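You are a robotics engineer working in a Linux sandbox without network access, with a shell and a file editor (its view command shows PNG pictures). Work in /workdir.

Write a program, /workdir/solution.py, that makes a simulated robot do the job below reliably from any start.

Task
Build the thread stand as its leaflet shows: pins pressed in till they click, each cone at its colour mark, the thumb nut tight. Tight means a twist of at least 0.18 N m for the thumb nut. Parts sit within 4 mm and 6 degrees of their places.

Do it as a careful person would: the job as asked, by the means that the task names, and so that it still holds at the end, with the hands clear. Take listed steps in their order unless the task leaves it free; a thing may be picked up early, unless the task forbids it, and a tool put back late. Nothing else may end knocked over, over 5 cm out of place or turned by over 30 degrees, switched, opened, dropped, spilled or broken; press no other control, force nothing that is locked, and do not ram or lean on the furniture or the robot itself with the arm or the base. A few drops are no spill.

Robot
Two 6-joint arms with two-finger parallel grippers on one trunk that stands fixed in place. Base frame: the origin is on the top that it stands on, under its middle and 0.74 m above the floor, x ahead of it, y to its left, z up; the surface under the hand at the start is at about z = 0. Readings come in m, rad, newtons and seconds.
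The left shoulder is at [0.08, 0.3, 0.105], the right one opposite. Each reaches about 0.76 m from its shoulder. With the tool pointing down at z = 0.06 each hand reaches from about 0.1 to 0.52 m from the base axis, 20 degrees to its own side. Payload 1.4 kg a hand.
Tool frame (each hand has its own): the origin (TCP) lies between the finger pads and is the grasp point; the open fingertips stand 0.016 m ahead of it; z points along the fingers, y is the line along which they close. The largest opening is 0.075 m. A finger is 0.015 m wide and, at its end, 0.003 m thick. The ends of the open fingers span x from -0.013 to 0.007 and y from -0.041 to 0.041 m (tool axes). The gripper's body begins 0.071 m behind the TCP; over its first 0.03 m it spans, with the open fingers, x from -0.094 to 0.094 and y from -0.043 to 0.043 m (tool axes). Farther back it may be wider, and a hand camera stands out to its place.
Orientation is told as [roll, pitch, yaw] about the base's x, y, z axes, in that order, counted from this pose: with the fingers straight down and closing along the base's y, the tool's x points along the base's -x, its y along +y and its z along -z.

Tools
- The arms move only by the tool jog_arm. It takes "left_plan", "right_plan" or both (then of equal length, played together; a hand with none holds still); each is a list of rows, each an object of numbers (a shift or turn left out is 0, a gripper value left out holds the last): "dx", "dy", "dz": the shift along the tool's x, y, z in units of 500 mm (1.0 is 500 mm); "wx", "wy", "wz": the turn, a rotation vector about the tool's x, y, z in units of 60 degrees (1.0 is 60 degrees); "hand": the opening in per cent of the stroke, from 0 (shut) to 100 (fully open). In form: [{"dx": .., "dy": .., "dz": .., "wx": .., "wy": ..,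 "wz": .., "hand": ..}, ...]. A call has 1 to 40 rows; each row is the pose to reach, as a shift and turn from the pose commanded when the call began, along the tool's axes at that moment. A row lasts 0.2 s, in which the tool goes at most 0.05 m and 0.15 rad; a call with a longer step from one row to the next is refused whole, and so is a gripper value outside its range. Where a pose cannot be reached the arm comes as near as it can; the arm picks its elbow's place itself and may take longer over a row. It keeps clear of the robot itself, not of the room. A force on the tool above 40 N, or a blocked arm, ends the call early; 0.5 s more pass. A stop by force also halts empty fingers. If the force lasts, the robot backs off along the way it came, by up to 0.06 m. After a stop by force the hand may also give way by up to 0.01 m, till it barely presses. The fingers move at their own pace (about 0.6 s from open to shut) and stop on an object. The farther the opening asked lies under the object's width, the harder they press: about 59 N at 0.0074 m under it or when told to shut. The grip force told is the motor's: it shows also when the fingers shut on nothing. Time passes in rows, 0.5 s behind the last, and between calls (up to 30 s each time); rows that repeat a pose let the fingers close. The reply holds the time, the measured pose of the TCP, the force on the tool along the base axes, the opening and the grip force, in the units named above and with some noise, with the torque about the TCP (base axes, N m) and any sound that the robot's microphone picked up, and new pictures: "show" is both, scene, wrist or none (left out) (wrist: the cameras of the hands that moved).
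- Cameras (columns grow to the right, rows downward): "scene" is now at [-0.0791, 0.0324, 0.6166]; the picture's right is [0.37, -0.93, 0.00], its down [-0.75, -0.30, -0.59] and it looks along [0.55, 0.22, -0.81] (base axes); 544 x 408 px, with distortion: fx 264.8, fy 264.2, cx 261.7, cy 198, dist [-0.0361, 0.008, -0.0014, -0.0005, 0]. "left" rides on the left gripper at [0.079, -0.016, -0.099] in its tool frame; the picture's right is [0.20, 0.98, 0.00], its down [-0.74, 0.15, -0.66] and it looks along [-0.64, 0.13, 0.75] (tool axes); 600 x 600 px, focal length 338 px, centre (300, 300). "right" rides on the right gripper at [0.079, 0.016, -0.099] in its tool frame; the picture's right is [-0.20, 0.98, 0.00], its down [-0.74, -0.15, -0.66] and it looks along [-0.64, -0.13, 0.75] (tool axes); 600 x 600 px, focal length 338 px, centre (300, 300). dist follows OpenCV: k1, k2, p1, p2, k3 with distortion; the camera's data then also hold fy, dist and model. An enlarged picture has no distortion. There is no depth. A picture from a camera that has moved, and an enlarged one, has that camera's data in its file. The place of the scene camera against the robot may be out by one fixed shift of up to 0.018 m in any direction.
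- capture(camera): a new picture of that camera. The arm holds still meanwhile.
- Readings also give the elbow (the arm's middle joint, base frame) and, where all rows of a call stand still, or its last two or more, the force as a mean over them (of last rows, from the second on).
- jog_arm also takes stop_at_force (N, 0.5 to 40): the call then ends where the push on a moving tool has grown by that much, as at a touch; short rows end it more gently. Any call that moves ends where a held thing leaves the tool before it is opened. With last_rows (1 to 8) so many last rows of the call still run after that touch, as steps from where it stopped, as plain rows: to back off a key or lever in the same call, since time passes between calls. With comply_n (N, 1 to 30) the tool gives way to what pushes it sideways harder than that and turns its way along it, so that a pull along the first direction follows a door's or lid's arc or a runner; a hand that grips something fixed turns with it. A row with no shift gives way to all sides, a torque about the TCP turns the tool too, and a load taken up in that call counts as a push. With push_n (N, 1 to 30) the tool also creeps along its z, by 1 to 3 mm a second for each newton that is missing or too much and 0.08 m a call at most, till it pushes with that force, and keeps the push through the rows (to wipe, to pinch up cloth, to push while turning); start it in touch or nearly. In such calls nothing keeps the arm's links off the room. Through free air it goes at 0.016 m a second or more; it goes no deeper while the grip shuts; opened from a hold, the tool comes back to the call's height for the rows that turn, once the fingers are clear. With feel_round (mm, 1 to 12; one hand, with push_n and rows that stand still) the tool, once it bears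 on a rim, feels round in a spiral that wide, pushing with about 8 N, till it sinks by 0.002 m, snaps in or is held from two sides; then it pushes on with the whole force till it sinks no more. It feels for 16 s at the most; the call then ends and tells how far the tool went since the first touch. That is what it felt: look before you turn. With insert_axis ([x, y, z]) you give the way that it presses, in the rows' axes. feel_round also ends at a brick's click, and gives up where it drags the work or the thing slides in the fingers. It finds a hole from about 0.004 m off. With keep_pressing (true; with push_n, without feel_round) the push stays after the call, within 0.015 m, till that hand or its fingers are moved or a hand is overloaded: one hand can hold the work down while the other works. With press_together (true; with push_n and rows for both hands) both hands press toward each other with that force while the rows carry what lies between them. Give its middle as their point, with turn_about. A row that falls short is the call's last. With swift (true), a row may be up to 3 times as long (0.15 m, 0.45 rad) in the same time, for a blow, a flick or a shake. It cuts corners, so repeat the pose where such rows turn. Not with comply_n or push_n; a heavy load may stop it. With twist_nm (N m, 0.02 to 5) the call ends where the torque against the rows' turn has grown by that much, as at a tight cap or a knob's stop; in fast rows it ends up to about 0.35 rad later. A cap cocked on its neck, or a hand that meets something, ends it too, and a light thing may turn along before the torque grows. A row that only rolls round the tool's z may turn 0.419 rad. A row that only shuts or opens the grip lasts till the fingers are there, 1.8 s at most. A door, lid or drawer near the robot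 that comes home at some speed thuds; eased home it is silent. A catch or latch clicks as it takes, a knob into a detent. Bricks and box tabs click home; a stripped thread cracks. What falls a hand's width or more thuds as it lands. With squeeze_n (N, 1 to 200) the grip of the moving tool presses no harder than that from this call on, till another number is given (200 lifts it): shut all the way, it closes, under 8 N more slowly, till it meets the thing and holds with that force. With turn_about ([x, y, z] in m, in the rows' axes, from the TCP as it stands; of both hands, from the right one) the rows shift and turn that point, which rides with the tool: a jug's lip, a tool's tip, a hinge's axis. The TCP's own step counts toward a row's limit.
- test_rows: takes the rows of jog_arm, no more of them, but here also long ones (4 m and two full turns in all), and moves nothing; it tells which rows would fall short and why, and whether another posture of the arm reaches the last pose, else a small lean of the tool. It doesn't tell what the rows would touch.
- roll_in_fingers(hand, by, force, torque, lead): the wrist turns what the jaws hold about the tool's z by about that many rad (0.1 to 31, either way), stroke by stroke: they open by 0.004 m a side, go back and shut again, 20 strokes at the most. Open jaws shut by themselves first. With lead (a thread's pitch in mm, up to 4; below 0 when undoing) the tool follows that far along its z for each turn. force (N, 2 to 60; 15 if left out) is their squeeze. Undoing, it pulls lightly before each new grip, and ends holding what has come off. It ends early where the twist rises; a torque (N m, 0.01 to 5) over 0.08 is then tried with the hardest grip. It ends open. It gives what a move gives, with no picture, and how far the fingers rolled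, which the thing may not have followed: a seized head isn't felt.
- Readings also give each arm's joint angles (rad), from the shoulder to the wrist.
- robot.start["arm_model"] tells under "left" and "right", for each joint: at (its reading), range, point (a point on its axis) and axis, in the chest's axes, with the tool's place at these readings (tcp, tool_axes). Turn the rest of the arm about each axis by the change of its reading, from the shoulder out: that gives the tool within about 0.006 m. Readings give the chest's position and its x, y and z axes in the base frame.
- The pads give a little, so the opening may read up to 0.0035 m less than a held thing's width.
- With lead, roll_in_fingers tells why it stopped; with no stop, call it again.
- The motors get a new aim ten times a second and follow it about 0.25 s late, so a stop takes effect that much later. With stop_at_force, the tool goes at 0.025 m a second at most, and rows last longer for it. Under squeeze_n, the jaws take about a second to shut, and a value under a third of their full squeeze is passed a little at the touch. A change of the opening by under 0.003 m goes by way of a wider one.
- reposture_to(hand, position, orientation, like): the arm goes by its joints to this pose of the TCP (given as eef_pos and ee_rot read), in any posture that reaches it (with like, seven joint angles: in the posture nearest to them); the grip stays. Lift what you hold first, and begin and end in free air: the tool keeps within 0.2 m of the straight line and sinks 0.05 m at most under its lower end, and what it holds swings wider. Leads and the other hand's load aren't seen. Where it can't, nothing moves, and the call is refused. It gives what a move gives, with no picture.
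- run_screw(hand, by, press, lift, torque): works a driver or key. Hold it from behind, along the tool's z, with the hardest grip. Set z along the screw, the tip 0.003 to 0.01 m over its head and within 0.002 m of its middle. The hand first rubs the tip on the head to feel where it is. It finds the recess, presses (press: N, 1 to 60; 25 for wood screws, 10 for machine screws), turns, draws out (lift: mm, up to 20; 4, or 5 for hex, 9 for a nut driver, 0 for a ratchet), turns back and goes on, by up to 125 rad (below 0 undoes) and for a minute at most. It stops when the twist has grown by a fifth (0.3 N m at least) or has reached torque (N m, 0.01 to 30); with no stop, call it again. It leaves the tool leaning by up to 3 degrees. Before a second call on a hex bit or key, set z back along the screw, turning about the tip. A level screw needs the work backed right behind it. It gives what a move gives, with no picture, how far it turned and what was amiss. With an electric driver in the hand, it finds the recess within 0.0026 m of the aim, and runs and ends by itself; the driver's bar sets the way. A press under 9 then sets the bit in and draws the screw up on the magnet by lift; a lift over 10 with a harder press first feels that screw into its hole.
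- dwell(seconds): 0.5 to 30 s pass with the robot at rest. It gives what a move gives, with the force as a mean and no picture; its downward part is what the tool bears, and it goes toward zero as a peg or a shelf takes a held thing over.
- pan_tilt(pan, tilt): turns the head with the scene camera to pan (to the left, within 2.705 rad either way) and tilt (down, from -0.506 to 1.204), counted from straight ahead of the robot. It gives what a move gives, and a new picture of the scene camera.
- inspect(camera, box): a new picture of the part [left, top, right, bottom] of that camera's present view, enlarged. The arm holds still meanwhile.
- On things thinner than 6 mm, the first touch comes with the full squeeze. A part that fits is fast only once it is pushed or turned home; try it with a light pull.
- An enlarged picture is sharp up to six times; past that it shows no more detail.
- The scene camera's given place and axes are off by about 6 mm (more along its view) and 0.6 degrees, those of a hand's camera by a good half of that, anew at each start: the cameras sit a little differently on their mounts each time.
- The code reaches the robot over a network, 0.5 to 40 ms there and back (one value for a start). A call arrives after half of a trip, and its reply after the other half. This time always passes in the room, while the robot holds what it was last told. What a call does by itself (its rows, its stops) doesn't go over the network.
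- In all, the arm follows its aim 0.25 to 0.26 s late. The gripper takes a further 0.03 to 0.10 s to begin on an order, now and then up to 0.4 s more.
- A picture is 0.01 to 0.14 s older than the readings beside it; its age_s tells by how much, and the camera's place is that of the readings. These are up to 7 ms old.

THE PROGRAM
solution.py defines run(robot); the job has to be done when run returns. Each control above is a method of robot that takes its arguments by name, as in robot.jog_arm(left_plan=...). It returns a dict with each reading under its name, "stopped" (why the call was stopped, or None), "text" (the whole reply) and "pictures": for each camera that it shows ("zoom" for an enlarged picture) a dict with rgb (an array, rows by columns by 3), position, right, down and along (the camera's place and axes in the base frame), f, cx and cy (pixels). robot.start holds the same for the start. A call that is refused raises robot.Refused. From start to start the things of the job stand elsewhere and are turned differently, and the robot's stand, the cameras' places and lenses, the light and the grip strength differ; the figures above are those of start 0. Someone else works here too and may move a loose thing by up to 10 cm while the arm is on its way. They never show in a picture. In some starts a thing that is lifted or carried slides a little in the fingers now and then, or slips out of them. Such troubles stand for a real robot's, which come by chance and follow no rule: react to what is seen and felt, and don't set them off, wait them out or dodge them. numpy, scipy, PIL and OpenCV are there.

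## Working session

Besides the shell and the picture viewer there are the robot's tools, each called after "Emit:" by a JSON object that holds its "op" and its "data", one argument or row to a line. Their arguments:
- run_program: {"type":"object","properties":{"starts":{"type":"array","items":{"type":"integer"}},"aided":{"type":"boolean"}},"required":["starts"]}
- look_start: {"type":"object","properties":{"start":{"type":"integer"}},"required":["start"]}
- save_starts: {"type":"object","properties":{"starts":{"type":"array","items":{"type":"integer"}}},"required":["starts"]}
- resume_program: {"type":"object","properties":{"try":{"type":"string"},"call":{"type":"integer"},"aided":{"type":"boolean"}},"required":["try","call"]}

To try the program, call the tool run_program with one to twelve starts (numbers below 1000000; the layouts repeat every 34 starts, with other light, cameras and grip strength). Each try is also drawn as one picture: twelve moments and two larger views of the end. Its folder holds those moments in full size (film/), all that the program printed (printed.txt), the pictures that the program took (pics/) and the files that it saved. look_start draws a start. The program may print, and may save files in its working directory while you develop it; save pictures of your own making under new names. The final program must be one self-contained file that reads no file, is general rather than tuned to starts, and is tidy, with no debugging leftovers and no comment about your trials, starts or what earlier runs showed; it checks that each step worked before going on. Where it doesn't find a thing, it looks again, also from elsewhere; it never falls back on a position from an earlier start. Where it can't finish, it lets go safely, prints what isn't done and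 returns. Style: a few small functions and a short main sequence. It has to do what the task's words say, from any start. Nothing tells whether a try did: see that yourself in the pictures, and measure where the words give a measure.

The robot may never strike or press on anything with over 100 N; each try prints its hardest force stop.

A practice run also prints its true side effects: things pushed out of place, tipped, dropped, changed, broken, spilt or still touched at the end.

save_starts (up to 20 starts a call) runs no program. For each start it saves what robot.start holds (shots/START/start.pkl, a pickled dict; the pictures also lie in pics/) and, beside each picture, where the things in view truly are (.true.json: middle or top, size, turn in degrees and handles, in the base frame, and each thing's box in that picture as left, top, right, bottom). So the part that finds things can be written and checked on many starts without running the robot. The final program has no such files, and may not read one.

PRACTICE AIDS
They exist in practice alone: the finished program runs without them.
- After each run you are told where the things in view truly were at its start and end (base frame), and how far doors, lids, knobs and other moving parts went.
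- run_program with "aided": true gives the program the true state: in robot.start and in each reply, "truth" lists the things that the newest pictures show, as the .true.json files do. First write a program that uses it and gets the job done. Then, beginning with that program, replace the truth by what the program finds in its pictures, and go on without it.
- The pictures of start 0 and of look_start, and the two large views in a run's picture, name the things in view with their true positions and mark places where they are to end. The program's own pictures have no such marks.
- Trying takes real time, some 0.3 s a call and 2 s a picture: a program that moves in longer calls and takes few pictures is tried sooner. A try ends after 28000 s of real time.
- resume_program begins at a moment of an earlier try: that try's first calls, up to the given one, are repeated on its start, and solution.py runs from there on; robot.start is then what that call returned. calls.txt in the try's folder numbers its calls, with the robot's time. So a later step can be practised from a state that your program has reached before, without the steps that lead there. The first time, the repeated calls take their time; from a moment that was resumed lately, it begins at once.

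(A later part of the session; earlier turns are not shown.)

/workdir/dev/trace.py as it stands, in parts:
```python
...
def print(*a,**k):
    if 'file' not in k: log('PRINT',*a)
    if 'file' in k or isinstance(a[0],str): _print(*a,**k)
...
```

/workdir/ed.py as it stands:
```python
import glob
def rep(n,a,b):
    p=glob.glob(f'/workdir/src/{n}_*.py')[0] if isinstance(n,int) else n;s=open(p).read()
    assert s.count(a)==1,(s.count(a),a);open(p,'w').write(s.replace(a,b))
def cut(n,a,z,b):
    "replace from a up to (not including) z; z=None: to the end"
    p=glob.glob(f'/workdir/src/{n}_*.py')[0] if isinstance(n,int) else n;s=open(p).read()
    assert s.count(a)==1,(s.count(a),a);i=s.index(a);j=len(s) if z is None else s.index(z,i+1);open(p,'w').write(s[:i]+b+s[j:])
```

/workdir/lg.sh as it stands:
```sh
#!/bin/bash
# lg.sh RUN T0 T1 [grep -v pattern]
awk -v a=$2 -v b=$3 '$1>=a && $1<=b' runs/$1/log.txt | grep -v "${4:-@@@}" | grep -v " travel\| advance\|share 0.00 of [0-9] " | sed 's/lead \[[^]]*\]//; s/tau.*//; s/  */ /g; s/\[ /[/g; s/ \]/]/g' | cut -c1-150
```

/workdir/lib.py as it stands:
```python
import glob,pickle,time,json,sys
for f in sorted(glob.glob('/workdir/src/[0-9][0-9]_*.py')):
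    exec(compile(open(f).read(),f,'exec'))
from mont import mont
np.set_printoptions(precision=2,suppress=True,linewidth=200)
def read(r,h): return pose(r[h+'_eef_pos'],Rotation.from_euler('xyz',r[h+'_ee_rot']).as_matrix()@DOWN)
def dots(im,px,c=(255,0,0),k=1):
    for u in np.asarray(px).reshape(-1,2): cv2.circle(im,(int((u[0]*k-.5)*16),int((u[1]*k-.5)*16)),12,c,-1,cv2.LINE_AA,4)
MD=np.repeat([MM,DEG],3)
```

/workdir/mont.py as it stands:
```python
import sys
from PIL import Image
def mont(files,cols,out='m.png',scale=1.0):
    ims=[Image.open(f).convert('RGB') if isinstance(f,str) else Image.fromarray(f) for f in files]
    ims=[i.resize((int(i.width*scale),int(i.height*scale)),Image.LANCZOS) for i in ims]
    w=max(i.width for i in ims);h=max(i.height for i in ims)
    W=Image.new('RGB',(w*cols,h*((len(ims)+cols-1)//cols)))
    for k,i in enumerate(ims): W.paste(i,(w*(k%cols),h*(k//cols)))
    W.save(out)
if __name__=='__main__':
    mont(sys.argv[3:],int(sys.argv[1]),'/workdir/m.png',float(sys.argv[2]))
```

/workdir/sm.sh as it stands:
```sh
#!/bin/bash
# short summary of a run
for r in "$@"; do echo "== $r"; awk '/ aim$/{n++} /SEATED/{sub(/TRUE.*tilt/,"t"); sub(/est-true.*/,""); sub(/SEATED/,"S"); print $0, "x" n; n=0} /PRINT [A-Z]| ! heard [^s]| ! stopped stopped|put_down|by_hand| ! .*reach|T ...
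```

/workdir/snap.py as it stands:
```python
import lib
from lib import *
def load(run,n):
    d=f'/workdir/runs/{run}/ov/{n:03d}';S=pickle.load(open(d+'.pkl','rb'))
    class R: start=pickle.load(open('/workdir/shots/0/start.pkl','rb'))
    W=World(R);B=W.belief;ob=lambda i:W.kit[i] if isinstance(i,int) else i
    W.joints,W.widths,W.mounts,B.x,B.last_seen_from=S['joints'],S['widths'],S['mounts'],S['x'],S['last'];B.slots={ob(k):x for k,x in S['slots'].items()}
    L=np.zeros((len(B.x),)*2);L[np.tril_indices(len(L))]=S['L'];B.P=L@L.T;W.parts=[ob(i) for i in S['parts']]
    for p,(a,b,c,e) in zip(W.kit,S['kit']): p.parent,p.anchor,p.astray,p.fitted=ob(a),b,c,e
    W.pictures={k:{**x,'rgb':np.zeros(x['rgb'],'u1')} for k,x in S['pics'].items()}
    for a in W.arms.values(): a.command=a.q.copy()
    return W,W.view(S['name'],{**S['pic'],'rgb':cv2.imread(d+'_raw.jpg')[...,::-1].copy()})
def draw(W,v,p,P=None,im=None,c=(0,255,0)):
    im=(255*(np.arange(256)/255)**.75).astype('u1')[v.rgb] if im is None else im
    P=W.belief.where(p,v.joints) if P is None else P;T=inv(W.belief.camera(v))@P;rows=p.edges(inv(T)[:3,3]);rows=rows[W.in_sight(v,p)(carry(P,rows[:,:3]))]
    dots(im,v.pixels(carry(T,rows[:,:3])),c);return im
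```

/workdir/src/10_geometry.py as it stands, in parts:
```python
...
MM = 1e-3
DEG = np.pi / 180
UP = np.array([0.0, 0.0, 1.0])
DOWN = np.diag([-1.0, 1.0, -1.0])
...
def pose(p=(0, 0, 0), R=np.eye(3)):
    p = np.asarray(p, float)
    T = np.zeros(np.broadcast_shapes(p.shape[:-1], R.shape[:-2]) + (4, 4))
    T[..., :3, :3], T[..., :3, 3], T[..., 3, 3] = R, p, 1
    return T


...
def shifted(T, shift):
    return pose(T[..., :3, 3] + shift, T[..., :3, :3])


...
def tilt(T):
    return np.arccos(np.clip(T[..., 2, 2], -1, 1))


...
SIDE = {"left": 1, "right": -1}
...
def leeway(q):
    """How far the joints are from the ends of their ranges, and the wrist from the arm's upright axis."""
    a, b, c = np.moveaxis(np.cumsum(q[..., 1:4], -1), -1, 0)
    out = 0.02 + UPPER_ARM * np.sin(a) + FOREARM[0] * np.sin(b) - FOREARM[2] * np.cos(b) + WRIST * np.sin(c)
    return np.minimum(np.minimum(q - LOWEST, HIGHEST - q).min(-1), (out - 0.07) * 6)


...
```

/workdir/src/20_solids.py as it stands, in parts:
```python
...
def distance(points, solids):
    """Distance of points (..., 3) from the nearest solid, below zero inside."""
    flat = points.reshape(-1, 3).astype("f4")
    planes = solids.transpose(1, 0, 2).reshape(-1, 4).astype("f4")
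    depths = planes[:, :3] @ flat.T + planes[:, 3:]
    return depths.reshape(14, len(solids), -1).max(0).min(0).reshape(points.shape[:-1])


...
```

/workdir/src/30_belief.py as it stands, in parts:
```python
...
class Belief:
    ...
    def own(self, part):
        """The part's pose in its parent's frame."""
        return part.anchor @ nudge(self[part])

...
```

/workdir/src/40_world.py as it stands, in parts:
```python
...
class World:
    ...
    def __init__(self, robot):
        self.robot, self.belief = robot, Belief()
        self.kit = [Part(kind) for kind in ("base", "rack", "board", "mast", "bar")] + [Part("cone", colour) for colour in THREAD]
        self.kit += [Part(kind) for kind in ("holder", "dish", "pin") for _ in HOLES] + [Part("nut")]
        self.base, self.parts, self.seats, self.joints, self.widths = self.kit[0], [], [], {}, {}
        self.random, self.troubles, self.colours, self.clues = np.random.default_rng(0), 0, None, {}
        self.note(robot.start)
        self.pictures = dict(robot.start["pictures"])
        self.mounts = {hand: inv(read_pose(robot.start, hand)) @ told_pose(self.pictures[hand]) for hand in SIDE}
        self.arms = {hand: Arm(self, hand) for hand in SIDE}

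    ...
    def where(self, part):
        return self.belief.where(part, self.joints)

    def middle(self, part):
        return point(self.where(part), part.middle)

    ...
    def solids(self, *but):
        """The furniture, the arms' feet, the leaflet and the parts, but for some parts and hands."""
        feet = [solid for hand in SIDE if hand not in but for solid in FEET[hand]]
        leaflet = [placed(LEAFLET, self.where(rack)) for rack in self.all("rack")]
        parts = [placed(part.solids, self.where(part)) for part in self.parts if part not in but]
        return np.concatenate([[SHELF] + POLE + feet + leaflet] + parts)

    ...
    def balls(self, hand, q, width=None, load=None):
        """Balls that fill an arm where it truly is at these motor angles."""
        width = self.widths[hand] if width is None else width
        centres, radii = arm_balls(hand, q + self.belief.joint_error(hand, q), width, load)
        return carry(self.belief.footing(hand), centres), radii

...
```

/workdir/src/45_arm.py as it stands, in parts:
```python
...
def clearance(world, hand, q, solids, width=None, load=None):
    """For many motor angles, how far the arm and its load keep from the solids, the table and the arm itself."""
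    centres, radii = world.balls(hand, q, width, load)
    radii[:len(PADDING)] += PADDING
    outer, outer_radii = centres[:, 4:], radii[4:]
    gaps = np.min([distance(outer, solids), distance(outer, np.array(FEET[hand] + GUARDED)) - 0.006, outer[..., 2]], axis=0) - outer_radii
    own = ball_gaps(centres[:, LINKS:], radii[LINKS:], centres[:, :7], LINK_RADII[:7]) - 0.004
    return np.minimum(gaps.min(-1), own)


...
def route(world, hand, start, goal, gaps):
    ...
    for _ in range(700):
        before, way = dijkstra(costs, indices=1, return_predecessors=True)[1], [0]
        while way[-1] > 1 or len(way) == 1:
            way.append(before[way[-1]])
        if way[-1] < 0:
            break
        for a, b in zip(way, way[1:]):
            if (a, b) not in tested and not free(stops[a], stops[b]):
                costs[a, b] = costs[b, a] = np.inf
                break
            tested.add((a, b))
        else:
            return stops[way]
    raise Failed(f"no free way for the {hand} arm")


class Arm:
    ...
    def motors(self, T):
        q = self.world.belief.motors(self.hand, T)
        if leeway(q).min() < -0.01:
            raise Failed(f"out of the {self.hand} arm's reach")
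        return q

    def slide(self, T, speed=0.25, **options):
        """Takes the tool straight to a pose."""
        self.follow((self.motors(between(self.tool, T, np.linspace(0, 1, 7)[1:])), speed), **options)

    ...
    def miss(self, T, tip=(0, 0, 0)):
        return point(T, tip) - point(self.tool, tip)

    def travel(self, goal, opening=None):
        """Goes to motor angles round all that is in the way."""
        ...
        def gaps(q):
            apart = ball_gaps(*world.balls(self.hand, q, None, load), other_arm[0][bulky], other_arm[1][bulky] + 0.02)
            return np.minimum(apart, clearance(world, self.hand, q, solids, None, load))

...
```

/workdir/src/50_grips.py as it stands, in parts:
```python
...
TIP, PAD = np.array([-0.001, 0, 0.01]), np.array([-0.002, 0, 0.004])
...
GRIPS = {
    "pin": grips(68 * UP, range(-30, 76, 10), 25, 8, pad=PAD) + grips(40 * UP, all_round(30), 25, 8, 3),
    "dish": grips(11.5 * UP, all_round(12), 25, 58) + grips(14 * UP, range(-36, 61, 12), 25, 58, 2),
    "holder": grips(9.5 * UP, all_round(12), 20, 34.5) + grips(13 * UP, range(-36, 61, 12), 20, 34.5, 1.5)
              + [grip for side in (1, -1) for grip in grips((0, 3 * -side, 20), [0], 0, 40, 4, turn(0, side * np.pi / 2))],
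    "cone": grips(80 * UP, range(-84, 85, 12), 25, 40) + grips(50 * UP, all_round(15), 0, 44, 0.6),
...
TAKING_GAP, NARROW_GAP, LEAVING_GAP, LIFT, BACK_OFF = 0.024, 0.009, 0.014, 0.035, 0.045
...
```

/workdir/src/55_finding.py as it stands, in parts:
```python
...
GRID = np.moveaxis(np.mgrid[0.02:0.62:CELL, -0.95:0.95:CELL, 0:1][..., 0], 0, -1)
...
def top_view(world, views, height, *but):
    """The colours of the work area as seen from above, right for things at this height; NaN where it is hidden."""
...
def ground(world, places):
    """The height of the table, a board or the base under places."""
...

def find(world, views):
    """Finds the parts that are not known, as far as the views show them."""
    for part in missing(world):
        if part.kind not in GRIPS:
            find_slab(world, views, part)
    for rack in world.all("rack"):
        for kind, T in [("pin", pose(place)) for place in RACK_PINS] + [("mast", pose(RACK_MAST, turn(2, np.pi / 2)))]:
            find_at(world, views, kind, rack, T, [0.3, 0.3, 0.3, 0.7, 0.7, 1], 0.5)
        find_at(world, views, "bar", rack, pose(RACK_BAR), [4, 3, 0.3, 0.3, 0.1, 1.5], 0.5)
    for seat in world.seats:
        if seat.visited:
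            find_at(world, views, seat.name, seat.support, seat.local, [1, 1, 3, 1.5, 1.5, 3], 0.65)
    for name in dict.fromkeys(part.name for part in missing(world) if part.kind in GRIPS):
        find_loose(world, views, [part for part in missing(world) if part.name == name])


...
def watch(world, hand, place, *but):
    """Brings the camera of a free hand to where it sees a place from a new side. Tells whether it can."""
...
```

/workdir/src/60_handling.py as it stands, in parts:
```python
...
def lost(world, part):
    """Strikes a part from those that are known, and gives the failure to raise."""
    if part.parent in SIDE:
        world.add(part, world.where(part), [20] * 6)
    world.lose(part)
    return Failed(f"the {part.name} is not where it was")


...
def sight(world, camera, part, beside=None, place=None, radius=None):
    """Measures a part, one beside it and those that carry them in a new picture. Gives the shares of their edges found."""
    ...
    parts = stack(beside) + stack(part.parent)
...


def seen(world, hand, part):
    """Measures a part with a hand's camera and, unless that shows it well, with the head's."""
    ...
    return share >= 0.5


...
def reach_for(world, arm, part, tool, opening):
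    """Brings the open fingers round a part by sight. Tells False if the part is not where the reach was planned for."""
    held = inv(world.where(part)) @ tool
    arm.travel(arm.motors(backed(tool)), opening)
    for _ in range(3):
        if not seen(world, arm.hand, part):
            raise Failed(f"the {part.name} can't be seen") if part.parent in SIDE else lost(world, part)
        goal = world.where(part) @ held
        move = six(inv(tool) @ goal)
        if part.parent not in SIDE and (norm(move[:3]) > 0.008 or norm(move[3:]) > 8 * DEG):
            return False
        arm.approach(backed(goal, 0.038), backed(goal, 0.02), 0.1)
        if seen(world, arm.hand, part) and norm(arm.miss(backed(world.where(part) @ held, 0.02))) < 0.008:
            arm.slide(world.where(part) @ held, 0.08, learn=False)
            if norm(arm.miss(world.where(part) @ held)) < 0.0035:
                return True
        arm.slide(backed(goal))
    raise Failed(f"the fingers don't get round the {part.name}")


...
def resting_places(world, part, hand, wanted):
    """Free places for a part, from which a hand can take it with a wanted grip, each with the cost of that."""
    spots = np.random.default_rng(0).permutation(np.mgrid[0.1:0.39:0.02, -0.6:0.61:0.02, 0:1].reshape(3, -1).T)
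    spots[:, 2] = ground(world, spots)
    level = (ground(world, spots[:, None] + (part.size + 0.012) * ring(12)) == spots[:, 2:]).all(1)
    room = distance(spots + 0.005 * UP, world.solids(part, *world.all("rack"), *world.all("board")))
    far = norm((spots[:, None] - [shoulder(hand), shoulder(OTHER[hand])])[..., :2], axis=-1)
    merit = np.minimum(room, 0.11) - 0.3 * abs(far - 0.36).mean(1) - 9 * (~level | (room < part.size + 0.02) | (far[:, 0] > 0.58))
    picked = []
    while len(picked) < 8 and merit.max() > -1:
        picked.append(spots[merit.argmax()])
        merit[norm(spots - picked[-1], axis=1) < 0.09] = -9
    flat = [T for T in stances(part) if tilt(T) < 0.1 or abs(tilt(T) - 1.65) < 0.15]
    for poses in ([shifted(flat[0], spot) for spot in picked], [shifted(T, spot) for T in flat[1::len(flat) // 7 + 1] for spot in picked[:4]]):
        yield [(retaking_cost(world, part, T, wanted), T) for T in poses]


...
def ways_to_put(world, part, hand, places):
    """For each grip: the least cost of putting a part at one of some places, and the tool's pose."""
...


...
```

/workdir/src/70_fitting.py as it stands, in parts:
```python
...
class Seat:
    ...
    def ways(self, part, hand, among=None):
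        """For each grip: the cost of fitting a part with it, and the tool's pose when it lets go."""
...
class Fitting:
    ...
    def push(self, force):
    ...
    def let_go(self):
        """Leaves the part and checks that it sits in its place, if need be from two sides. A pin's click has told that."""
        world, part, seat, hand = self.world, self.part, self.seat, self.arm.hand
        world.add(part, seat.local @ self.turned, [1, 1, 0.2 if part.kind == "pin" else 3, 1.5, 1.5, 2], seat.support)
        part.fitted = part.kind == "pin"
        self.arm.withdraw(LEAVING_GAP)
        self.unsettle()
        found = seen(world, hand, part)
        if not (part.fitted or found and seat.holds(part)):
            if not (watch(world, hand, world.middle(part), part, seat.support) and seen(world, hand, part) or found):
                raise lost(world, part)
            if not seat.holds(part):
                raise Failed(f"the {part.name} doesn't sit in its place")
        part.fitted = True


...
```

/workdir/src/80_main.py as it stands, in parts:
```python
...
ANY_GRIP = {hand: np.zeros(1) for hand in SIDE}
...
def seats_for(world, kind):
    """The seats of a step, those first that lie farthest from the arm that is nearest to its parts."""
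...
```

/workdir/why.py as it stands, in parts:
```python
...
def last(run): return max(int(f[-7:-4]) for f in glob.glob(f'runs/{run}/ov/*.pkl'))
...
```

```bash
cd /workdir && ./lg.sh 023_start44 815 860 "rack\|board" | head -42;  ./lg.sh 023_start56 825 838 "rack\|board" | tail -22
```

```text
 817.3 approach miss [0.3 0.8 0.2] 
 817.3 see#198 left base share 0.96 of 24 d [1.8 0.2 -0.3 0.1 -0.1 -0.3]
 817.3 see#198 left red cone share 0.79 of 82 d [-0. 0. -0. -0. -0. 0.]
 817.3 see#199 scene base share 1.00 of 30 d [-0. -0. -0. 0. -0. 0.]
 817.3 see#199 scene red cone share 0.80 of 94 d [0. 0.2 0.2 -0. 0.1 0.]
 817.3 offset [1.1 0.4 71.2] rot [0.2 0. -0.1] TRUE [353. 71. 150.] tilt 2 yaw 18.0 est-true [-1.2 0.3 -0.8]
 817.3 lower
 821.9 slide [1.7 -3.4 -72.2] miss [-6.3 5.7 -3.4] F [1.7 1. 4.9] w 39.1
 824.6 push [-0. -0. -2.] miss [-7. 4.8 -1.5] F [1.8 -2.7 1.7] 
 824.6 height 2.6
 827.3 push [-0. -0. -4.] miss [-6.6 5. -0.7] F [1.7 -0.8 4.2] 
 827.3 height 2.1
 827.3 let_go
 831.3 see#200 left base share 0.94 of 34 d [-0.2 -0.5 -0.2 -0.1 0.1 0.]
 831.3 see#200 left red cone share 0.88 of 160 d [5.6 -0.9 5.6 1. 10.2 0.]
 831.3 watch left red cone pin
 834.7 see#201 left base share 0.96 of 72 d [-0.9 1.3 -1. 0.1 0.1 -0.2]
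 834.7 see#201 left red cone share 0.79 of 111 d [2.2 1.9 -1.5 -1.3 1. 7.6]
 834.7 FAIL in let_go the red cone doesn't sit in its place
 834.7 SEATED red cone [0.4 3.7 4.8] TRUE [360. 63. 83.] tilt 9 yaw 18.0 est-true [0.5 1.9 -0.7]
 834.7 FAIL in fit the red cone doesn't sit in its place
 834.7 PRINT Trouble with the red cone: the red cone doesn't sit in its place.
 834.7 get_clear
 834.7 search
 834.7 take left red cone
 834.7 reach_for left red cone
 838.9 see#202 left base share 1.00 of 46 d [1.3 -1.6 0.5 -0.1 -0.1 -0.]
 838.9 see#202 left red cone share 0.85 of 150 d [-0.1 -0.9 -0.1 1.1 0.3 -5.5]
 844.1 approach miss [-1.7 1.1 -0.4] 
 844.1 see#203 left base share 0.96 of 51 d [-0.1 -0.3 -0.7 -0.1 0.1 0.]
 844.1 see#203 left red cone share 0.82 of 150 d [-0. -0.1 -0.2 0.1 0.1 -0.4]
 846.5 slide [2.1 -4.9 -20.1] miss [-0.6 0.3 0.2] F [1. 1.6 2.5] w 64.0
 846.5 grasp left red cone
 848.2 shut w 40.2 31.3
 852.7 slide [0. 0. 96.1] miss [0.3 -3.7 3.1] F [-8.1 4.8 -8.2] w 40.2
 852.7 see#204 left red cone share 0.66 of 139 d [0.8 -0.1 1. -0.6 -0.5 0.]
 852.7 fit red cone
 852.7 hover
 854.6 see#205 left pin share 0.88 of 24 d [0.1 0. -0. -0. -0.4 -0.1]
 854.6 see#205 left red cone share 0.64 of 89 d [-0.1 -0. 0.1 0. -0. 0.]
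 854.6 see#206 scene base share 1.00 of 33 d [-0. 0.1 -0.1 0. -0. 0.]
 854.6 see#206 scene pin share 0.75 of 25 d [0.3 0.9 -0. -1. 0.3 0.]
 827.0 slide [1.7 0.2 -66.8] miss [-0.9 2.1 -3.6] F [0. -0.4 3.3] w 39.2
 829.7 push [-0. -0. -2.] miss [0. 0.2 2.6] F [-0.4 2.1 0.6] 
 829.7 height -0.8
 829.7 let_go
 833.5 see#200 left red cone share 0.78 of 100 d [-0.8 -2.9 -5.8 -1.6 1. -0.2]
 833.5 watch left red cone pin
 837.5 see#201 left red cone share 0.82 of 90 d [0.2 4.6 -3.6 0.4 -1. 1.1]
 837.5 FAIL in let_go the red cone doesn't sit in its place
 837.5 SEATED red cone [-2.5 -0.7 -6.] TRUE [367. -302. 78.] tilt 0 yaw 83.0 est-true [-6.4 -1.2 -5.8]
 837.5 FAIL in fit the red cone doesn't sit in its place
 837.5 PRINT Trouble with the red cone: the red cone doesn't sit in its place.
 837.5 get_clear
 837.5 search
 837.5 take right red cone
```

```bash
cd /workdir && ./lg.sh 023_start47 700 740 "rack\|board\|FAIL\|search\|get_clear" | head -32; echo; ./lg.sh 023_start38 560 580 "rack\|board" | head -22; echo; ./lg.sh 023_start61 715 750 "rack\|board" | head -22; echo;  ./lg.sh 023_start49 305 318 "rack\|board" | tail -14
```

```text
 703.8 see#167 right holder share 0.95 of 94 d [-1.2 -0. -0.4 -1.4 -0.8 5.8]
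 709.3 approach miss [0.1 1.4 0.4] 
 709.3 see#168 right holder share 0.93 of 94 d [0.7 -0.7 -1.9 -0.2 -0. -1.1]
 711.8 slide [9.9 6.4 -17.3] miss [0.3 0.7 -0.6] F [-9.6 7.4 -0.8] w 64.0
 711.8 grasp right holder
 713.3 shut w 39.8 29.6
 715.5 slide [0. 0. 35.] miss [0.5 -0.3 -1.] F [-1.6 0.8 -5.6] w 39.8
 715.5 see#169 right holder share 0.90 of 71 d [-0.6 0.1 0.5 -0.5 -0.1 -0.8]
 715.5 put_down right holder
 715.5 PRINT Trouble with the holder: no free way for the right arm.
 715.5 by_table holder right
 715.5 take right holder
 715.5 put_down right holder
 715.5 PRINT Trouble with the holder: no free way for the right arm.
 715.5 by_table holder right
 715.5 take right holder
 715.5 put_down right holder
 715.5 PRINT Trouble with the holder: no free way for the right arm.
 715.5 by_table holder right
 715.5 take right holder
 715.5 put_down right holder
 715.5 PRINT Trouble with the holder: no free way for the right arm.
 715.5 by_table holder right
 715.5 take right holder
 715.5 put_down right holder

 562.1 approach miss [-0.6 -0.3 -1.2] 
 562.1 see#138 right holder share 0.94 of 98 d [0.1 1.2 0.7 0.2 -0.1 -3.]
 564.5 slide [7.8 3.9 -18.4] miss [-0.1 1.1 1.2] F [1.3 -2.3 4.4] w 58.4
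 564.5 grasp right holder
 566.4 shut w 32.5 28.9
 568.9 slide [0. 0. 35.] miss [-0.2 0.9 0.6] F [-0.8 0.5 -5.6] w 32.5
 568.9 see#139 right holder share 0.81 of 80 d [0.8 -0.2 0.7 0.2 -0.5 -0.]
 568.9 fit holder
 568.9 hover
 573.2 see#140 right base share 1.00 of 26 d [0.3 0.2 1.5 0.4 -0.1 0.]
 573.2 see#140 right pin share 0.94 of 50 d [0.4 -1.4 -0.8 0.6 0.2 -0.2]
 573.2 see#140 right holder share 0.88 of 79 d [-0.6 0.1 0.4 -0.3 -0.7 0.]
 575.0 see#141 scene base share 1.00 of 34 d [-0.1 -0.9 -0.6 -0.1 -0. 0.]
 575.0 see#141 scene pin share 0.80 of 11 d [0. -0. 0. 0. 0. -0.]
 575.0 see#141 scene holder share 1.00 of 12 d [-1.3 0.6 0.1 -0.1 -0.3 0.1]
 575.0 offset [2.5 4.2 102.2] rot [-0.5 -1.5 0.7] TRUE [249. 217. 146.] tilt 1 yaw -103.0 est-true [-0.3 0.6 -0.8]
 575.0 enter
 575.0 aim
 575.0 FAIL in aim out of the right arm's reach
 575.0 FAIL in enter out of the right arm's reach
 575.0 FAIL in fit out of the right arm's reach
 575.0 PRINT Trouble with the holder: out of the right arm's reach.

 715.2 push [-0. -0. -4.] miss [-4. 1.8 -0.7] F [1.9 -0.7 2.7] 
 715.2 height 3.2
 715.2 let_go
 719.0 see#169 left base share 1.00 of 21 d [0.3 0.2 -0.2 0. -0. 0.1]
 719.0 see#169 left blue cone share 0.77 of 141 d [-0.5 -0.9 0.2 0.6 3.3 0.]
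 719.0 SEATED blue cone [-0.2 3.4 0.2] TRUE [373. 87. 78.] tilt 0 yaw 63.0 est-true [0.9 1.7 0.5]
 719.0 take left red cone
 719.0 reach_for left red cone
 725.9 see#170 left red cone share 0.75 of 126 d [1.6 -0. 0.5 -0.2 0.3 1.6]
 730.9 approach miss [1.9 -1.8 -3.5] 
 730.9 see#171 left red cone share 0.72 of 129 d [5.5 -0. -2.4 -0.1 1.2 -0.8]
 734.7 slide [11.7 -9.7 -14.3] miss [0.1 -4.3 -8.2] F [3. 16.1 2.1] w 63.8
 737.0 slide [-29.8 10.4 15.3] miss [-2.3 -1.3 -2.3] F [-3.8 -17.4 -1.3] w 63.8
 737.0 see#172 left red cone share 0.76 of 121 d [9.2 -2.5 -1.5 2.3 -6. 0.6]
 737.0 FAIL in take found no way to take the red cone
 737.0 PRINT Trouble with the red cone: found no way to take the red cone.
 737.0 get_clear
 737.0 search
 737.0 by_table red cone left
 737.0 take left red cone
 737.0 reach_for left red cone
 748.3 see#173 left red cone share 0.67 of 128 d [-1.7 0.5 -1.4 0. -0.2 -0.7]

 315.2 see#76 right base share 0.97 of 38 d [2.1 1.7 0.3 0.1 -0.1 -0.3]
 315.2 see#76 right pin share 0.78 of 76 d [0.3 0.2 0. -0. -0. 0.]
 315.2 see#76 right dish share 0.45 of 147 d [-0. -0. 0. -0. -0. -0.]
 316.9 see#77 scene base share 0.96 of 74 d [-0.2 -1.4 -0.9 -0.1 -0. 0.1]
 316.9 see#77 scene pin share 0.71 of 69 d [0.2 -0. 0. 0. 0.3 0.]
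 316.9 see#77 scene dish share 0.41 of 56 d [-0. 0. -0. 0. 0. -0.]
 316.9 FAIL in hover the dish has shifted in the fingers
 316.9 FAIL in fit the dish has shifted in the fingers
 316.9 PRINT Trouble with the dish: the dish has shifted in the fingers.
 316.9 get_clear
 316.9 search
 316.9 by_table dish right
 316.9 take right dish
 316.9 put_down right dish
```

```bash
cd /workdir && python3 mont.py 3 0.8 runs/023_start61/ov/171.jpg runs/023_start61/ov/172.jpg runs/023_start47/ov/169.jpg runs/023_start49/ov/075.jpg runs/023_start49/ov/076.jpg runs/023_start49/ov/077.jpg; grep "FOUND red" runs/023_start61/log.txt; ./lg.sh 023_start49 296 316 "rack\|board" | tail -14
```

```text
  33.0   FOUND red cone [470.  640.9  27.3] tilt 81 TRUE [455. 639.  33.] tilt 81 yaw -143.0 est-true [15.1  3.8 -5.4]
 299.5 see#72 right dish share 0.76 of 176 d [-4.5 7.4 0.5 -2.2 0.6 -0.2]
 304.1 approach miss [0. 0. -0.3] 
 304.1 see#73 right dish share 0.72 of 160 d [-0.2 -1. -0.8 -0. -0.2 2.5]
 306.8 slide [-1.2 9.1 -18.9] miss [1. 0.1 -0.1] F [0.5 -0.1 5.5] w 75.0
 306.8 grasp right dish
 308.7 shut w 57.0 21.6
 311.2 slide [0. 0. 35.] miss [-0.6 0.6 -0.3] F [-0.8 1.1 -5.6] w 57.0
 311.2 see#74 right dish share 0.57 of 147 d [-0.7 -0.1 0.8 0. -0.2 -0.]
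 311.2 see#75 scene dish share 0.40 of 10 d [-0. 0. 0. 0. 0. 0.]
 311.2 fit dish
 311.2 hover
 315.2 see#76 right base share 0.97 of 38 d [2.1 1.7 0.3 0.1 -0.1 -0.3]
 315.2 see#76 right pin share 0.78 of 76 d [0.3 0.2 0. -0. -0. 0.]
 315.2 see#76 right dish share 0.45 of 147 d [-0. -0. 0. -0. -0. -0.]
```

View /workdir/m.png

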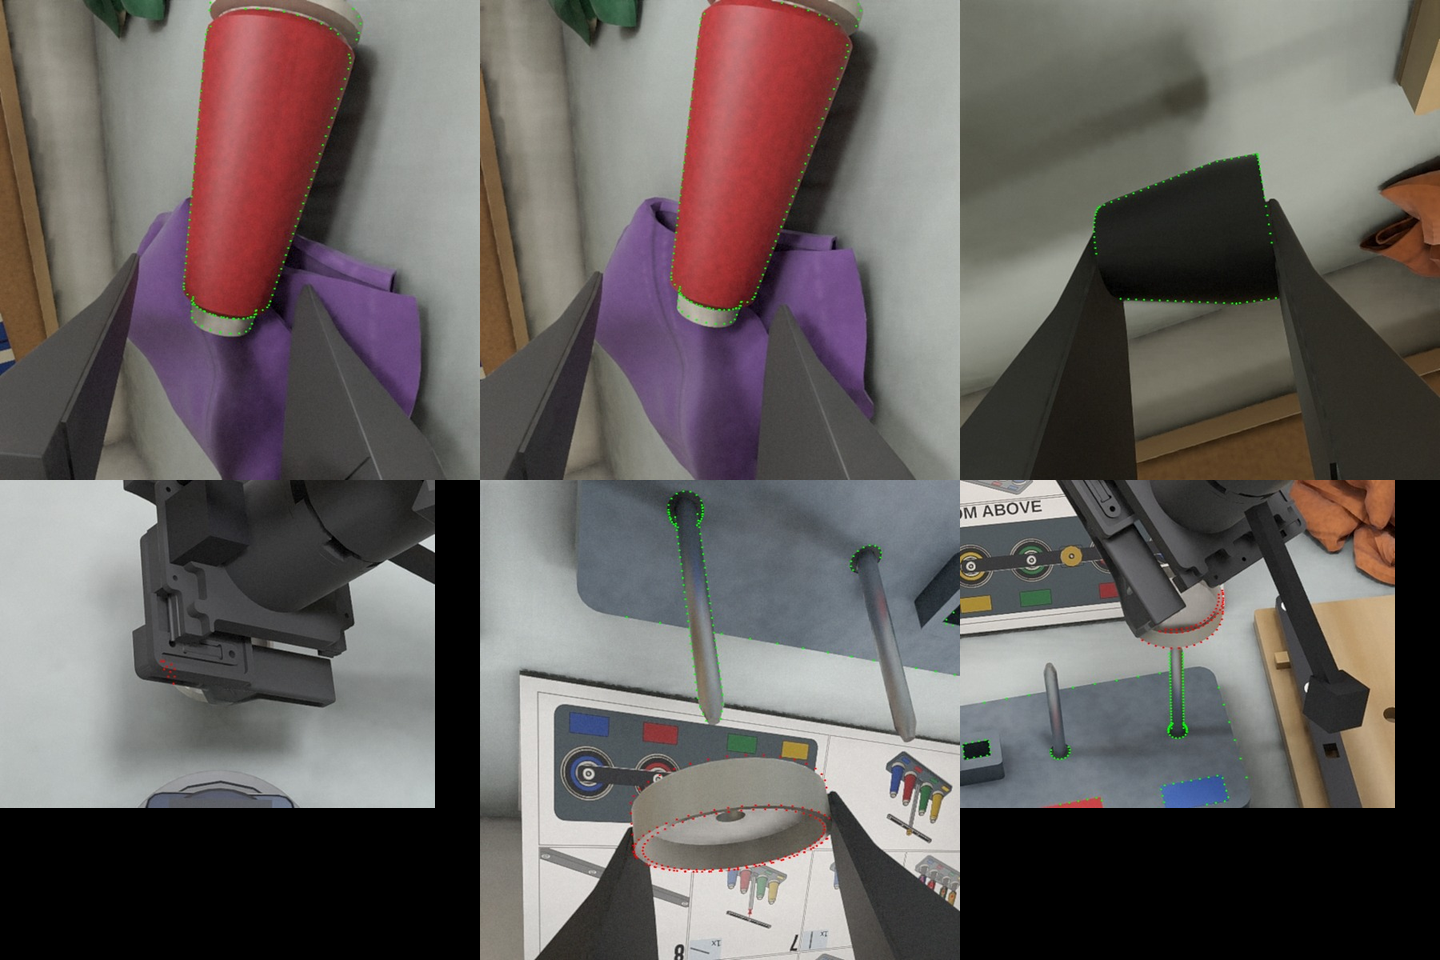

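```bash
cd /workdir && export OMP_NUM_THREADS=1 OPENBLAS_NUM_THREADS=1; cat > a.py <<'E'
from snap import *
import lib
W,v=load('023_start47',169);h='right';arm=W.arms[h];p=arm.load
print(arm.q,W.middle(p)/MM,leeway(arm.q))
W.seats=[];seat=[s for s in seats_for(W,'holder') if not s.filled][0]
wanted={hand: seat.ways(p, hand, GRIPS[p.kind])[0] for hand in SIDE}
for places in resting_places(W,p,h,wanted):
    places=[x for x in places if np.isfinite(x[0])]
    c,t=ways_to_put(W,p,h,places);print(c)
    if np.isfinite(c[0]): break
goal=arm.motors(shifted(t[0],LIFT*UP));print(goal,t[0][:3,3],leeway(goal))
R=lib.route
def route(world,hand,start,goal,gaps):
    print('gaps',gaps(np.linspace(start,goal,25))/MM)
    for k in range(4):
        t=time.time()
        try: print(len(R(world,hand,start,goal,gaps)),time.time()-t)
        except Failed: print('fail',time.time()-t)
    for q in (start,goal):
        c,r=W.balls(h,q);d=distance(c,W.solids(h,p))-r;print(d[4:].argmin()+4,d[4:].min(),c[d[4:].argmin()+4])
    raise SystemExit
lib.route=route
arm.travel(goal)
E
python3 a.py; grep "FOUND holder" runs/023_start47/log.txt | cut -c1-100
```

```text
[-0.72  0.64  1.26  0.84  0.47 -0.52] [ 468.09 -570.07   52.92] 0.698138888488606
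[inf]
[8.85]
[ 1.24  0.83  0.86  1.07 -0.43  1.23] [0.27 0.2  0.04] 0.4143302865908
gaps [ 37.1   34.86   9.87 -21.47 -32.8  -28.33  -2.75  19.92  -9.91 -10.91  -9.28  -5.56   0.26   8.18   8.53   8.8    8.79  26.28  24.28  30.65  20.03  30.1   31.58  33.33  29.93]
4 2.3129429817199707
fail 2.777570962905884
5 0.3793528079986572
4 0.9226460456848145
13 0.061927004623413086 [ 0.46 -0.55  0.05]
44 0.041062964963912964 [0.27 0.18 0.05]
  58.7   FOUND holder [ 249.4 -558.1   17.4] tilt 0 TRUE [ 257. -559.   20.] tilt 0 yaw -68.0 est-tr
  58.7   FOUND holder [ 159.6 -416.    17.4] tilt 0 TRUE [ 167. -417.   20.] tilt 0 yaw -85.0 est-tr
  58.7   FOUND holder [ 328.4 -472.4   33.6] tilt 1 TRUE [ 335. -471.   36.] tilt 0 yaw -102.0 est-t
  58.7   FOUND holder [ 461.7 -569.3   14.6] tilt 101 TRUE [ 467. -569.   15.] tilt 100 yaw -175.0 e
```

```bash
cd /workdir && export OMP_NUM_THREADS=1 OPENBLAS_NUM_THREADS=1; sed -i 's/for k in range(4):/for k in range(12):/; s/print(len(R(world,hand,start,goal,gaps)),time.time()-t)/P=R(world,hand,start,goal,gaps);print(len(P),"%.1f %.2fs"%(norm(np.diff(P,axis=0),axis=1).sum(),time.time()-t),end=" | ")/' a.py; python3 a.py | tail -n +6 | cut -c1-250; cat > e.py <<'E'
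from ed import *
rep(45,'''                costs[a, b] = costs[b, a] = np.inf
''','''                costs[a, b] = costs[b, a] = np.inf
                costs[:, [a, b]] += 0.08
''')
E
python3 e.py;  python3 a.py | tail -n +6 | cut -c1-250
```

```text
4 3.6 2.20s | fail 2.4997987747192383
5 3.2 0.36s | 4 3.6 0.92s | fail 2.5043692588806152
fail 2.662874698638916
5 3.6 1.06s | fail 2.530928134918213
fail 2.4870760440826416
4 3.7 2.21s | fail 2.398483991622925
5 3.7 2.54s | 13 0.061927004623413086 [ 0.46 -0.55  0.05]
44 0.041062964963912964 [0.27 0.18 0.05]
4 3.6 1.00s | 4 3.7 0.94s | 3 3.1 0.23s | 3 3.5 0.64s | 4 4.2 1.24s | 4 3.8 1.02s | 4 3.6 0.77s | 4 4.5 1.48s | 4 3.9 1.01s | 4 3.9 1.03s | 4 3.6 1.06s | 4 3.6 1.00s | 13 0.061927004623413086 [ 0.46 -0.55  0.05]
44 0.041062964963912964 [0.27 0.18 0.05]
```

```bash
cd /workdir && export OMP_NUM_THREADS=1 OPENBLAS_NUM_THREADS=1; cat > e.py <<'E'
from ed import *
rep(45,'GUARDED)) - 0.006','GUARDED)) - 0.01')
rep(60,'''            arm.slide(world.where(part) @ held, 0.08, learn=False)
            if norm(arm.miss(world.where(part) @ held)) < 0.0035:
                return True
''','''            goal = world.where(part) @ held
            arm.slide(goal, 0.08, learn=False)
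            if 0.003 < norm(arm.miss(goal)) < 0.0065:
                arm.push(goal, np.zeros(3), TIP)
            if norm(arm.miss(goal)) < 0.0035:
                return True
''')
rep(55,'''    find(world, views)
    return views
''','''    find(world, views)
    colourful = (top_view(world, views, 0.0)[..., 1] > 0.3) & (ground(world, GRID) == 0)
    world.clutter = GRID[cv2.erode(colourful.astype("u1"), np.ones((7, 7))) > 0][::5]
    return views
''')
rep(40,'''        self.random, self.troubles, self.colours, self.clues = np.random.default_rng(0), 0, None, {}
''','''        self.random, self.troubles = np.random.default_rng(0), 0
        self.colours, self.clues, self.clutter = None, {}, np.zeros((0, 3))
''')
rep(60,'''    far = norm(''','''    room = np.minimum(room, norm(spots[:, None] - world.clutter, axis=-1).min(1, initial=1) - 0.012)
    far = norm(''')
rep(70,'''            if not (watch(world, hand, world.middle(part), part, seat.support) and seen(world, hand, part) or found):
                raise lost(world, part)
''','''            watch(world, hand, world.middle(part), part, seat.support)
            shares = [sight(world, camera, part, radius=0.13)[part] or 0 for camera in (hand, "scene")]
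            if max(shares) < 0.5 and not found:
                raise lost(world, part)
''')
E
python3 e.py; ./sm.sh 023_start57 | tail -12; cat why.py
```

```text
1522.7  mast: the mast doesn't go on.
1804.8  mast: the mast doesn't go on.
1804.8 by_hand mast right
1804.8  mast: found no way to bring the mast.
1804.8 by_hand mast right
1804.8  mast: found no way to bring the mast.
1804.8 by_hand mast right
1804.8  mast: found no way to bring the mast.
1804.8 by_hand mast right
1804.8  mast: found no way to bring the mast.
1804.8 by_hand mast right
1804.8  mast: found no way to bring the mast.
from snap import *
import collections
np.set_printoptions(precision=2,suppress=True,linewidth=200)
def last(run): return max(int(f[-7:-4]) for f in glob.glob(f'runs/{run}/ov/*.pkl'))
def why(W,p,gap=NARROW_GAP,top=3,T=None,LIFT=LIFT):
    for h in SIDE:
        out=[];named=[('fix',W.solids(h,*W.parts)),('guard',np.array(FEET[h]+GUARDED))]+[(o.name,placed(o.solids,W.where(o))) for o in W.parts]
        for k,g in enumerate(GRIPS[p.kind]):
            tools=(W.where(p) if T is None else T)@spins(p,72)@g.pose;q=W.belief.motors(h,np.array([tools,backed(tools,BACK_OFF/2),backed(tools),shifted(tools,UP*LIFT)]));room=leeway(q)
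            for i in np.flatnonzero(room[0]>0):
                c,r=W.balls(h,q[:,i],min(g.width+gap,STROKE));r=r+PADDING;d={n:(distance(c[:,4:],s)-r[4:]) for n,s in named if norm(np.subtract(W.middle(p),0))>0}
                d['guard']-=.006;d['table']=c[:,4:,2]-r[4:];d['own']=(ball_gaps(c[:,LINKS:],r[LINKS:],c[:,:7],LINK_RADII[:7])-.004)[:,None];n=min(d,key=lambda n:d[n].min())
                out.append((min(d[n].min()*1e3,(room[:,i].min()-.06)*100),k,room[:,i],n,d[n].min()*1e3,np.add(np.unravel_index(d[n].argmin(),d[n].shape),(0,4)),q[0,i],tilt(tools[i]@pose(R=DOWN))/DEG))
        for o in list({o[1]:o for o in sorted(out,key=lambda o:o[0])}.values().__class__ and sorted({o[1]:o for o in sorted(out,key=lambda o:o[0])}.values(),key=lambda o:-o[0]))[:top]: print(h,'%.1f grip'%o[0],o[1],'room',o[2],o[3],'%.1f'%o[4],o[5],o[6],'tilt %.0f'%o[7])
if __name__=='__main__':
    W,v=load(sys.argv[1],last(sys.argv[1]));p=[p for p in W.all(sys.argv[2]) if p.parent is None][0];print(W.middle(p));why(W,p)
```

```bash
cd /workdir && export OMP_NUM_THREADS=1 OPENBLAS_NUM_THREADS=1; cat > a.py <<'E'
from why import *
W,v=load('023_start57',last('023_start57'));h='right';arm=W.arms[h];p=arm.load
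g=inv(W.belief.own(p));print(g[:3,3]/MM,tilt(g@pose(R=DOWN))/DEG,arm.q)
W.troubles=3
for wanted in (ANY_GRIP,):
  for places in resting_places(W,p,h,wanted):
    print([(round(c,1),T[:2,3].round(2)) for c,T in places][:8])
    print(ways_to_put(W,p,h,[(0,T) for c,T in places])[0])
seat=seats_for(W,'mast')[0]
print(seat.ways(p,h)[0],{k:np.isfinite(seat.ways(p,k,GRIPS['mast'])[0]).sum() for k in SIDE})
E
python3 a.py
```

```text
[ -0.95  -0.63 135.63] 89.8324914367467 [ 0.43 -0.67  2.89 -0.62 -0.49  0.  ]
[(np.float64(2.8), array([ 0.1 , -0.43]))]
[inf]
[(np.float64(2.8), array([ 0.09, -0.43])), (np.float64(2.9), array([ 0.  , -0.48])), (np.float64(3.1), array([-0.  , -0.59])), (np.float64(4.3), array([ 0.08, -0.65])), (np.float64(4.3), array([ 0.18, -0.62])), (np.float64(3.1), array([ 0.21, -0.53])), (np.float64(2.9), array([ 0.16, -0.44]))]
[inf]
[inf] {'left': np.int64(4), 'right': np.int64(12)}
```

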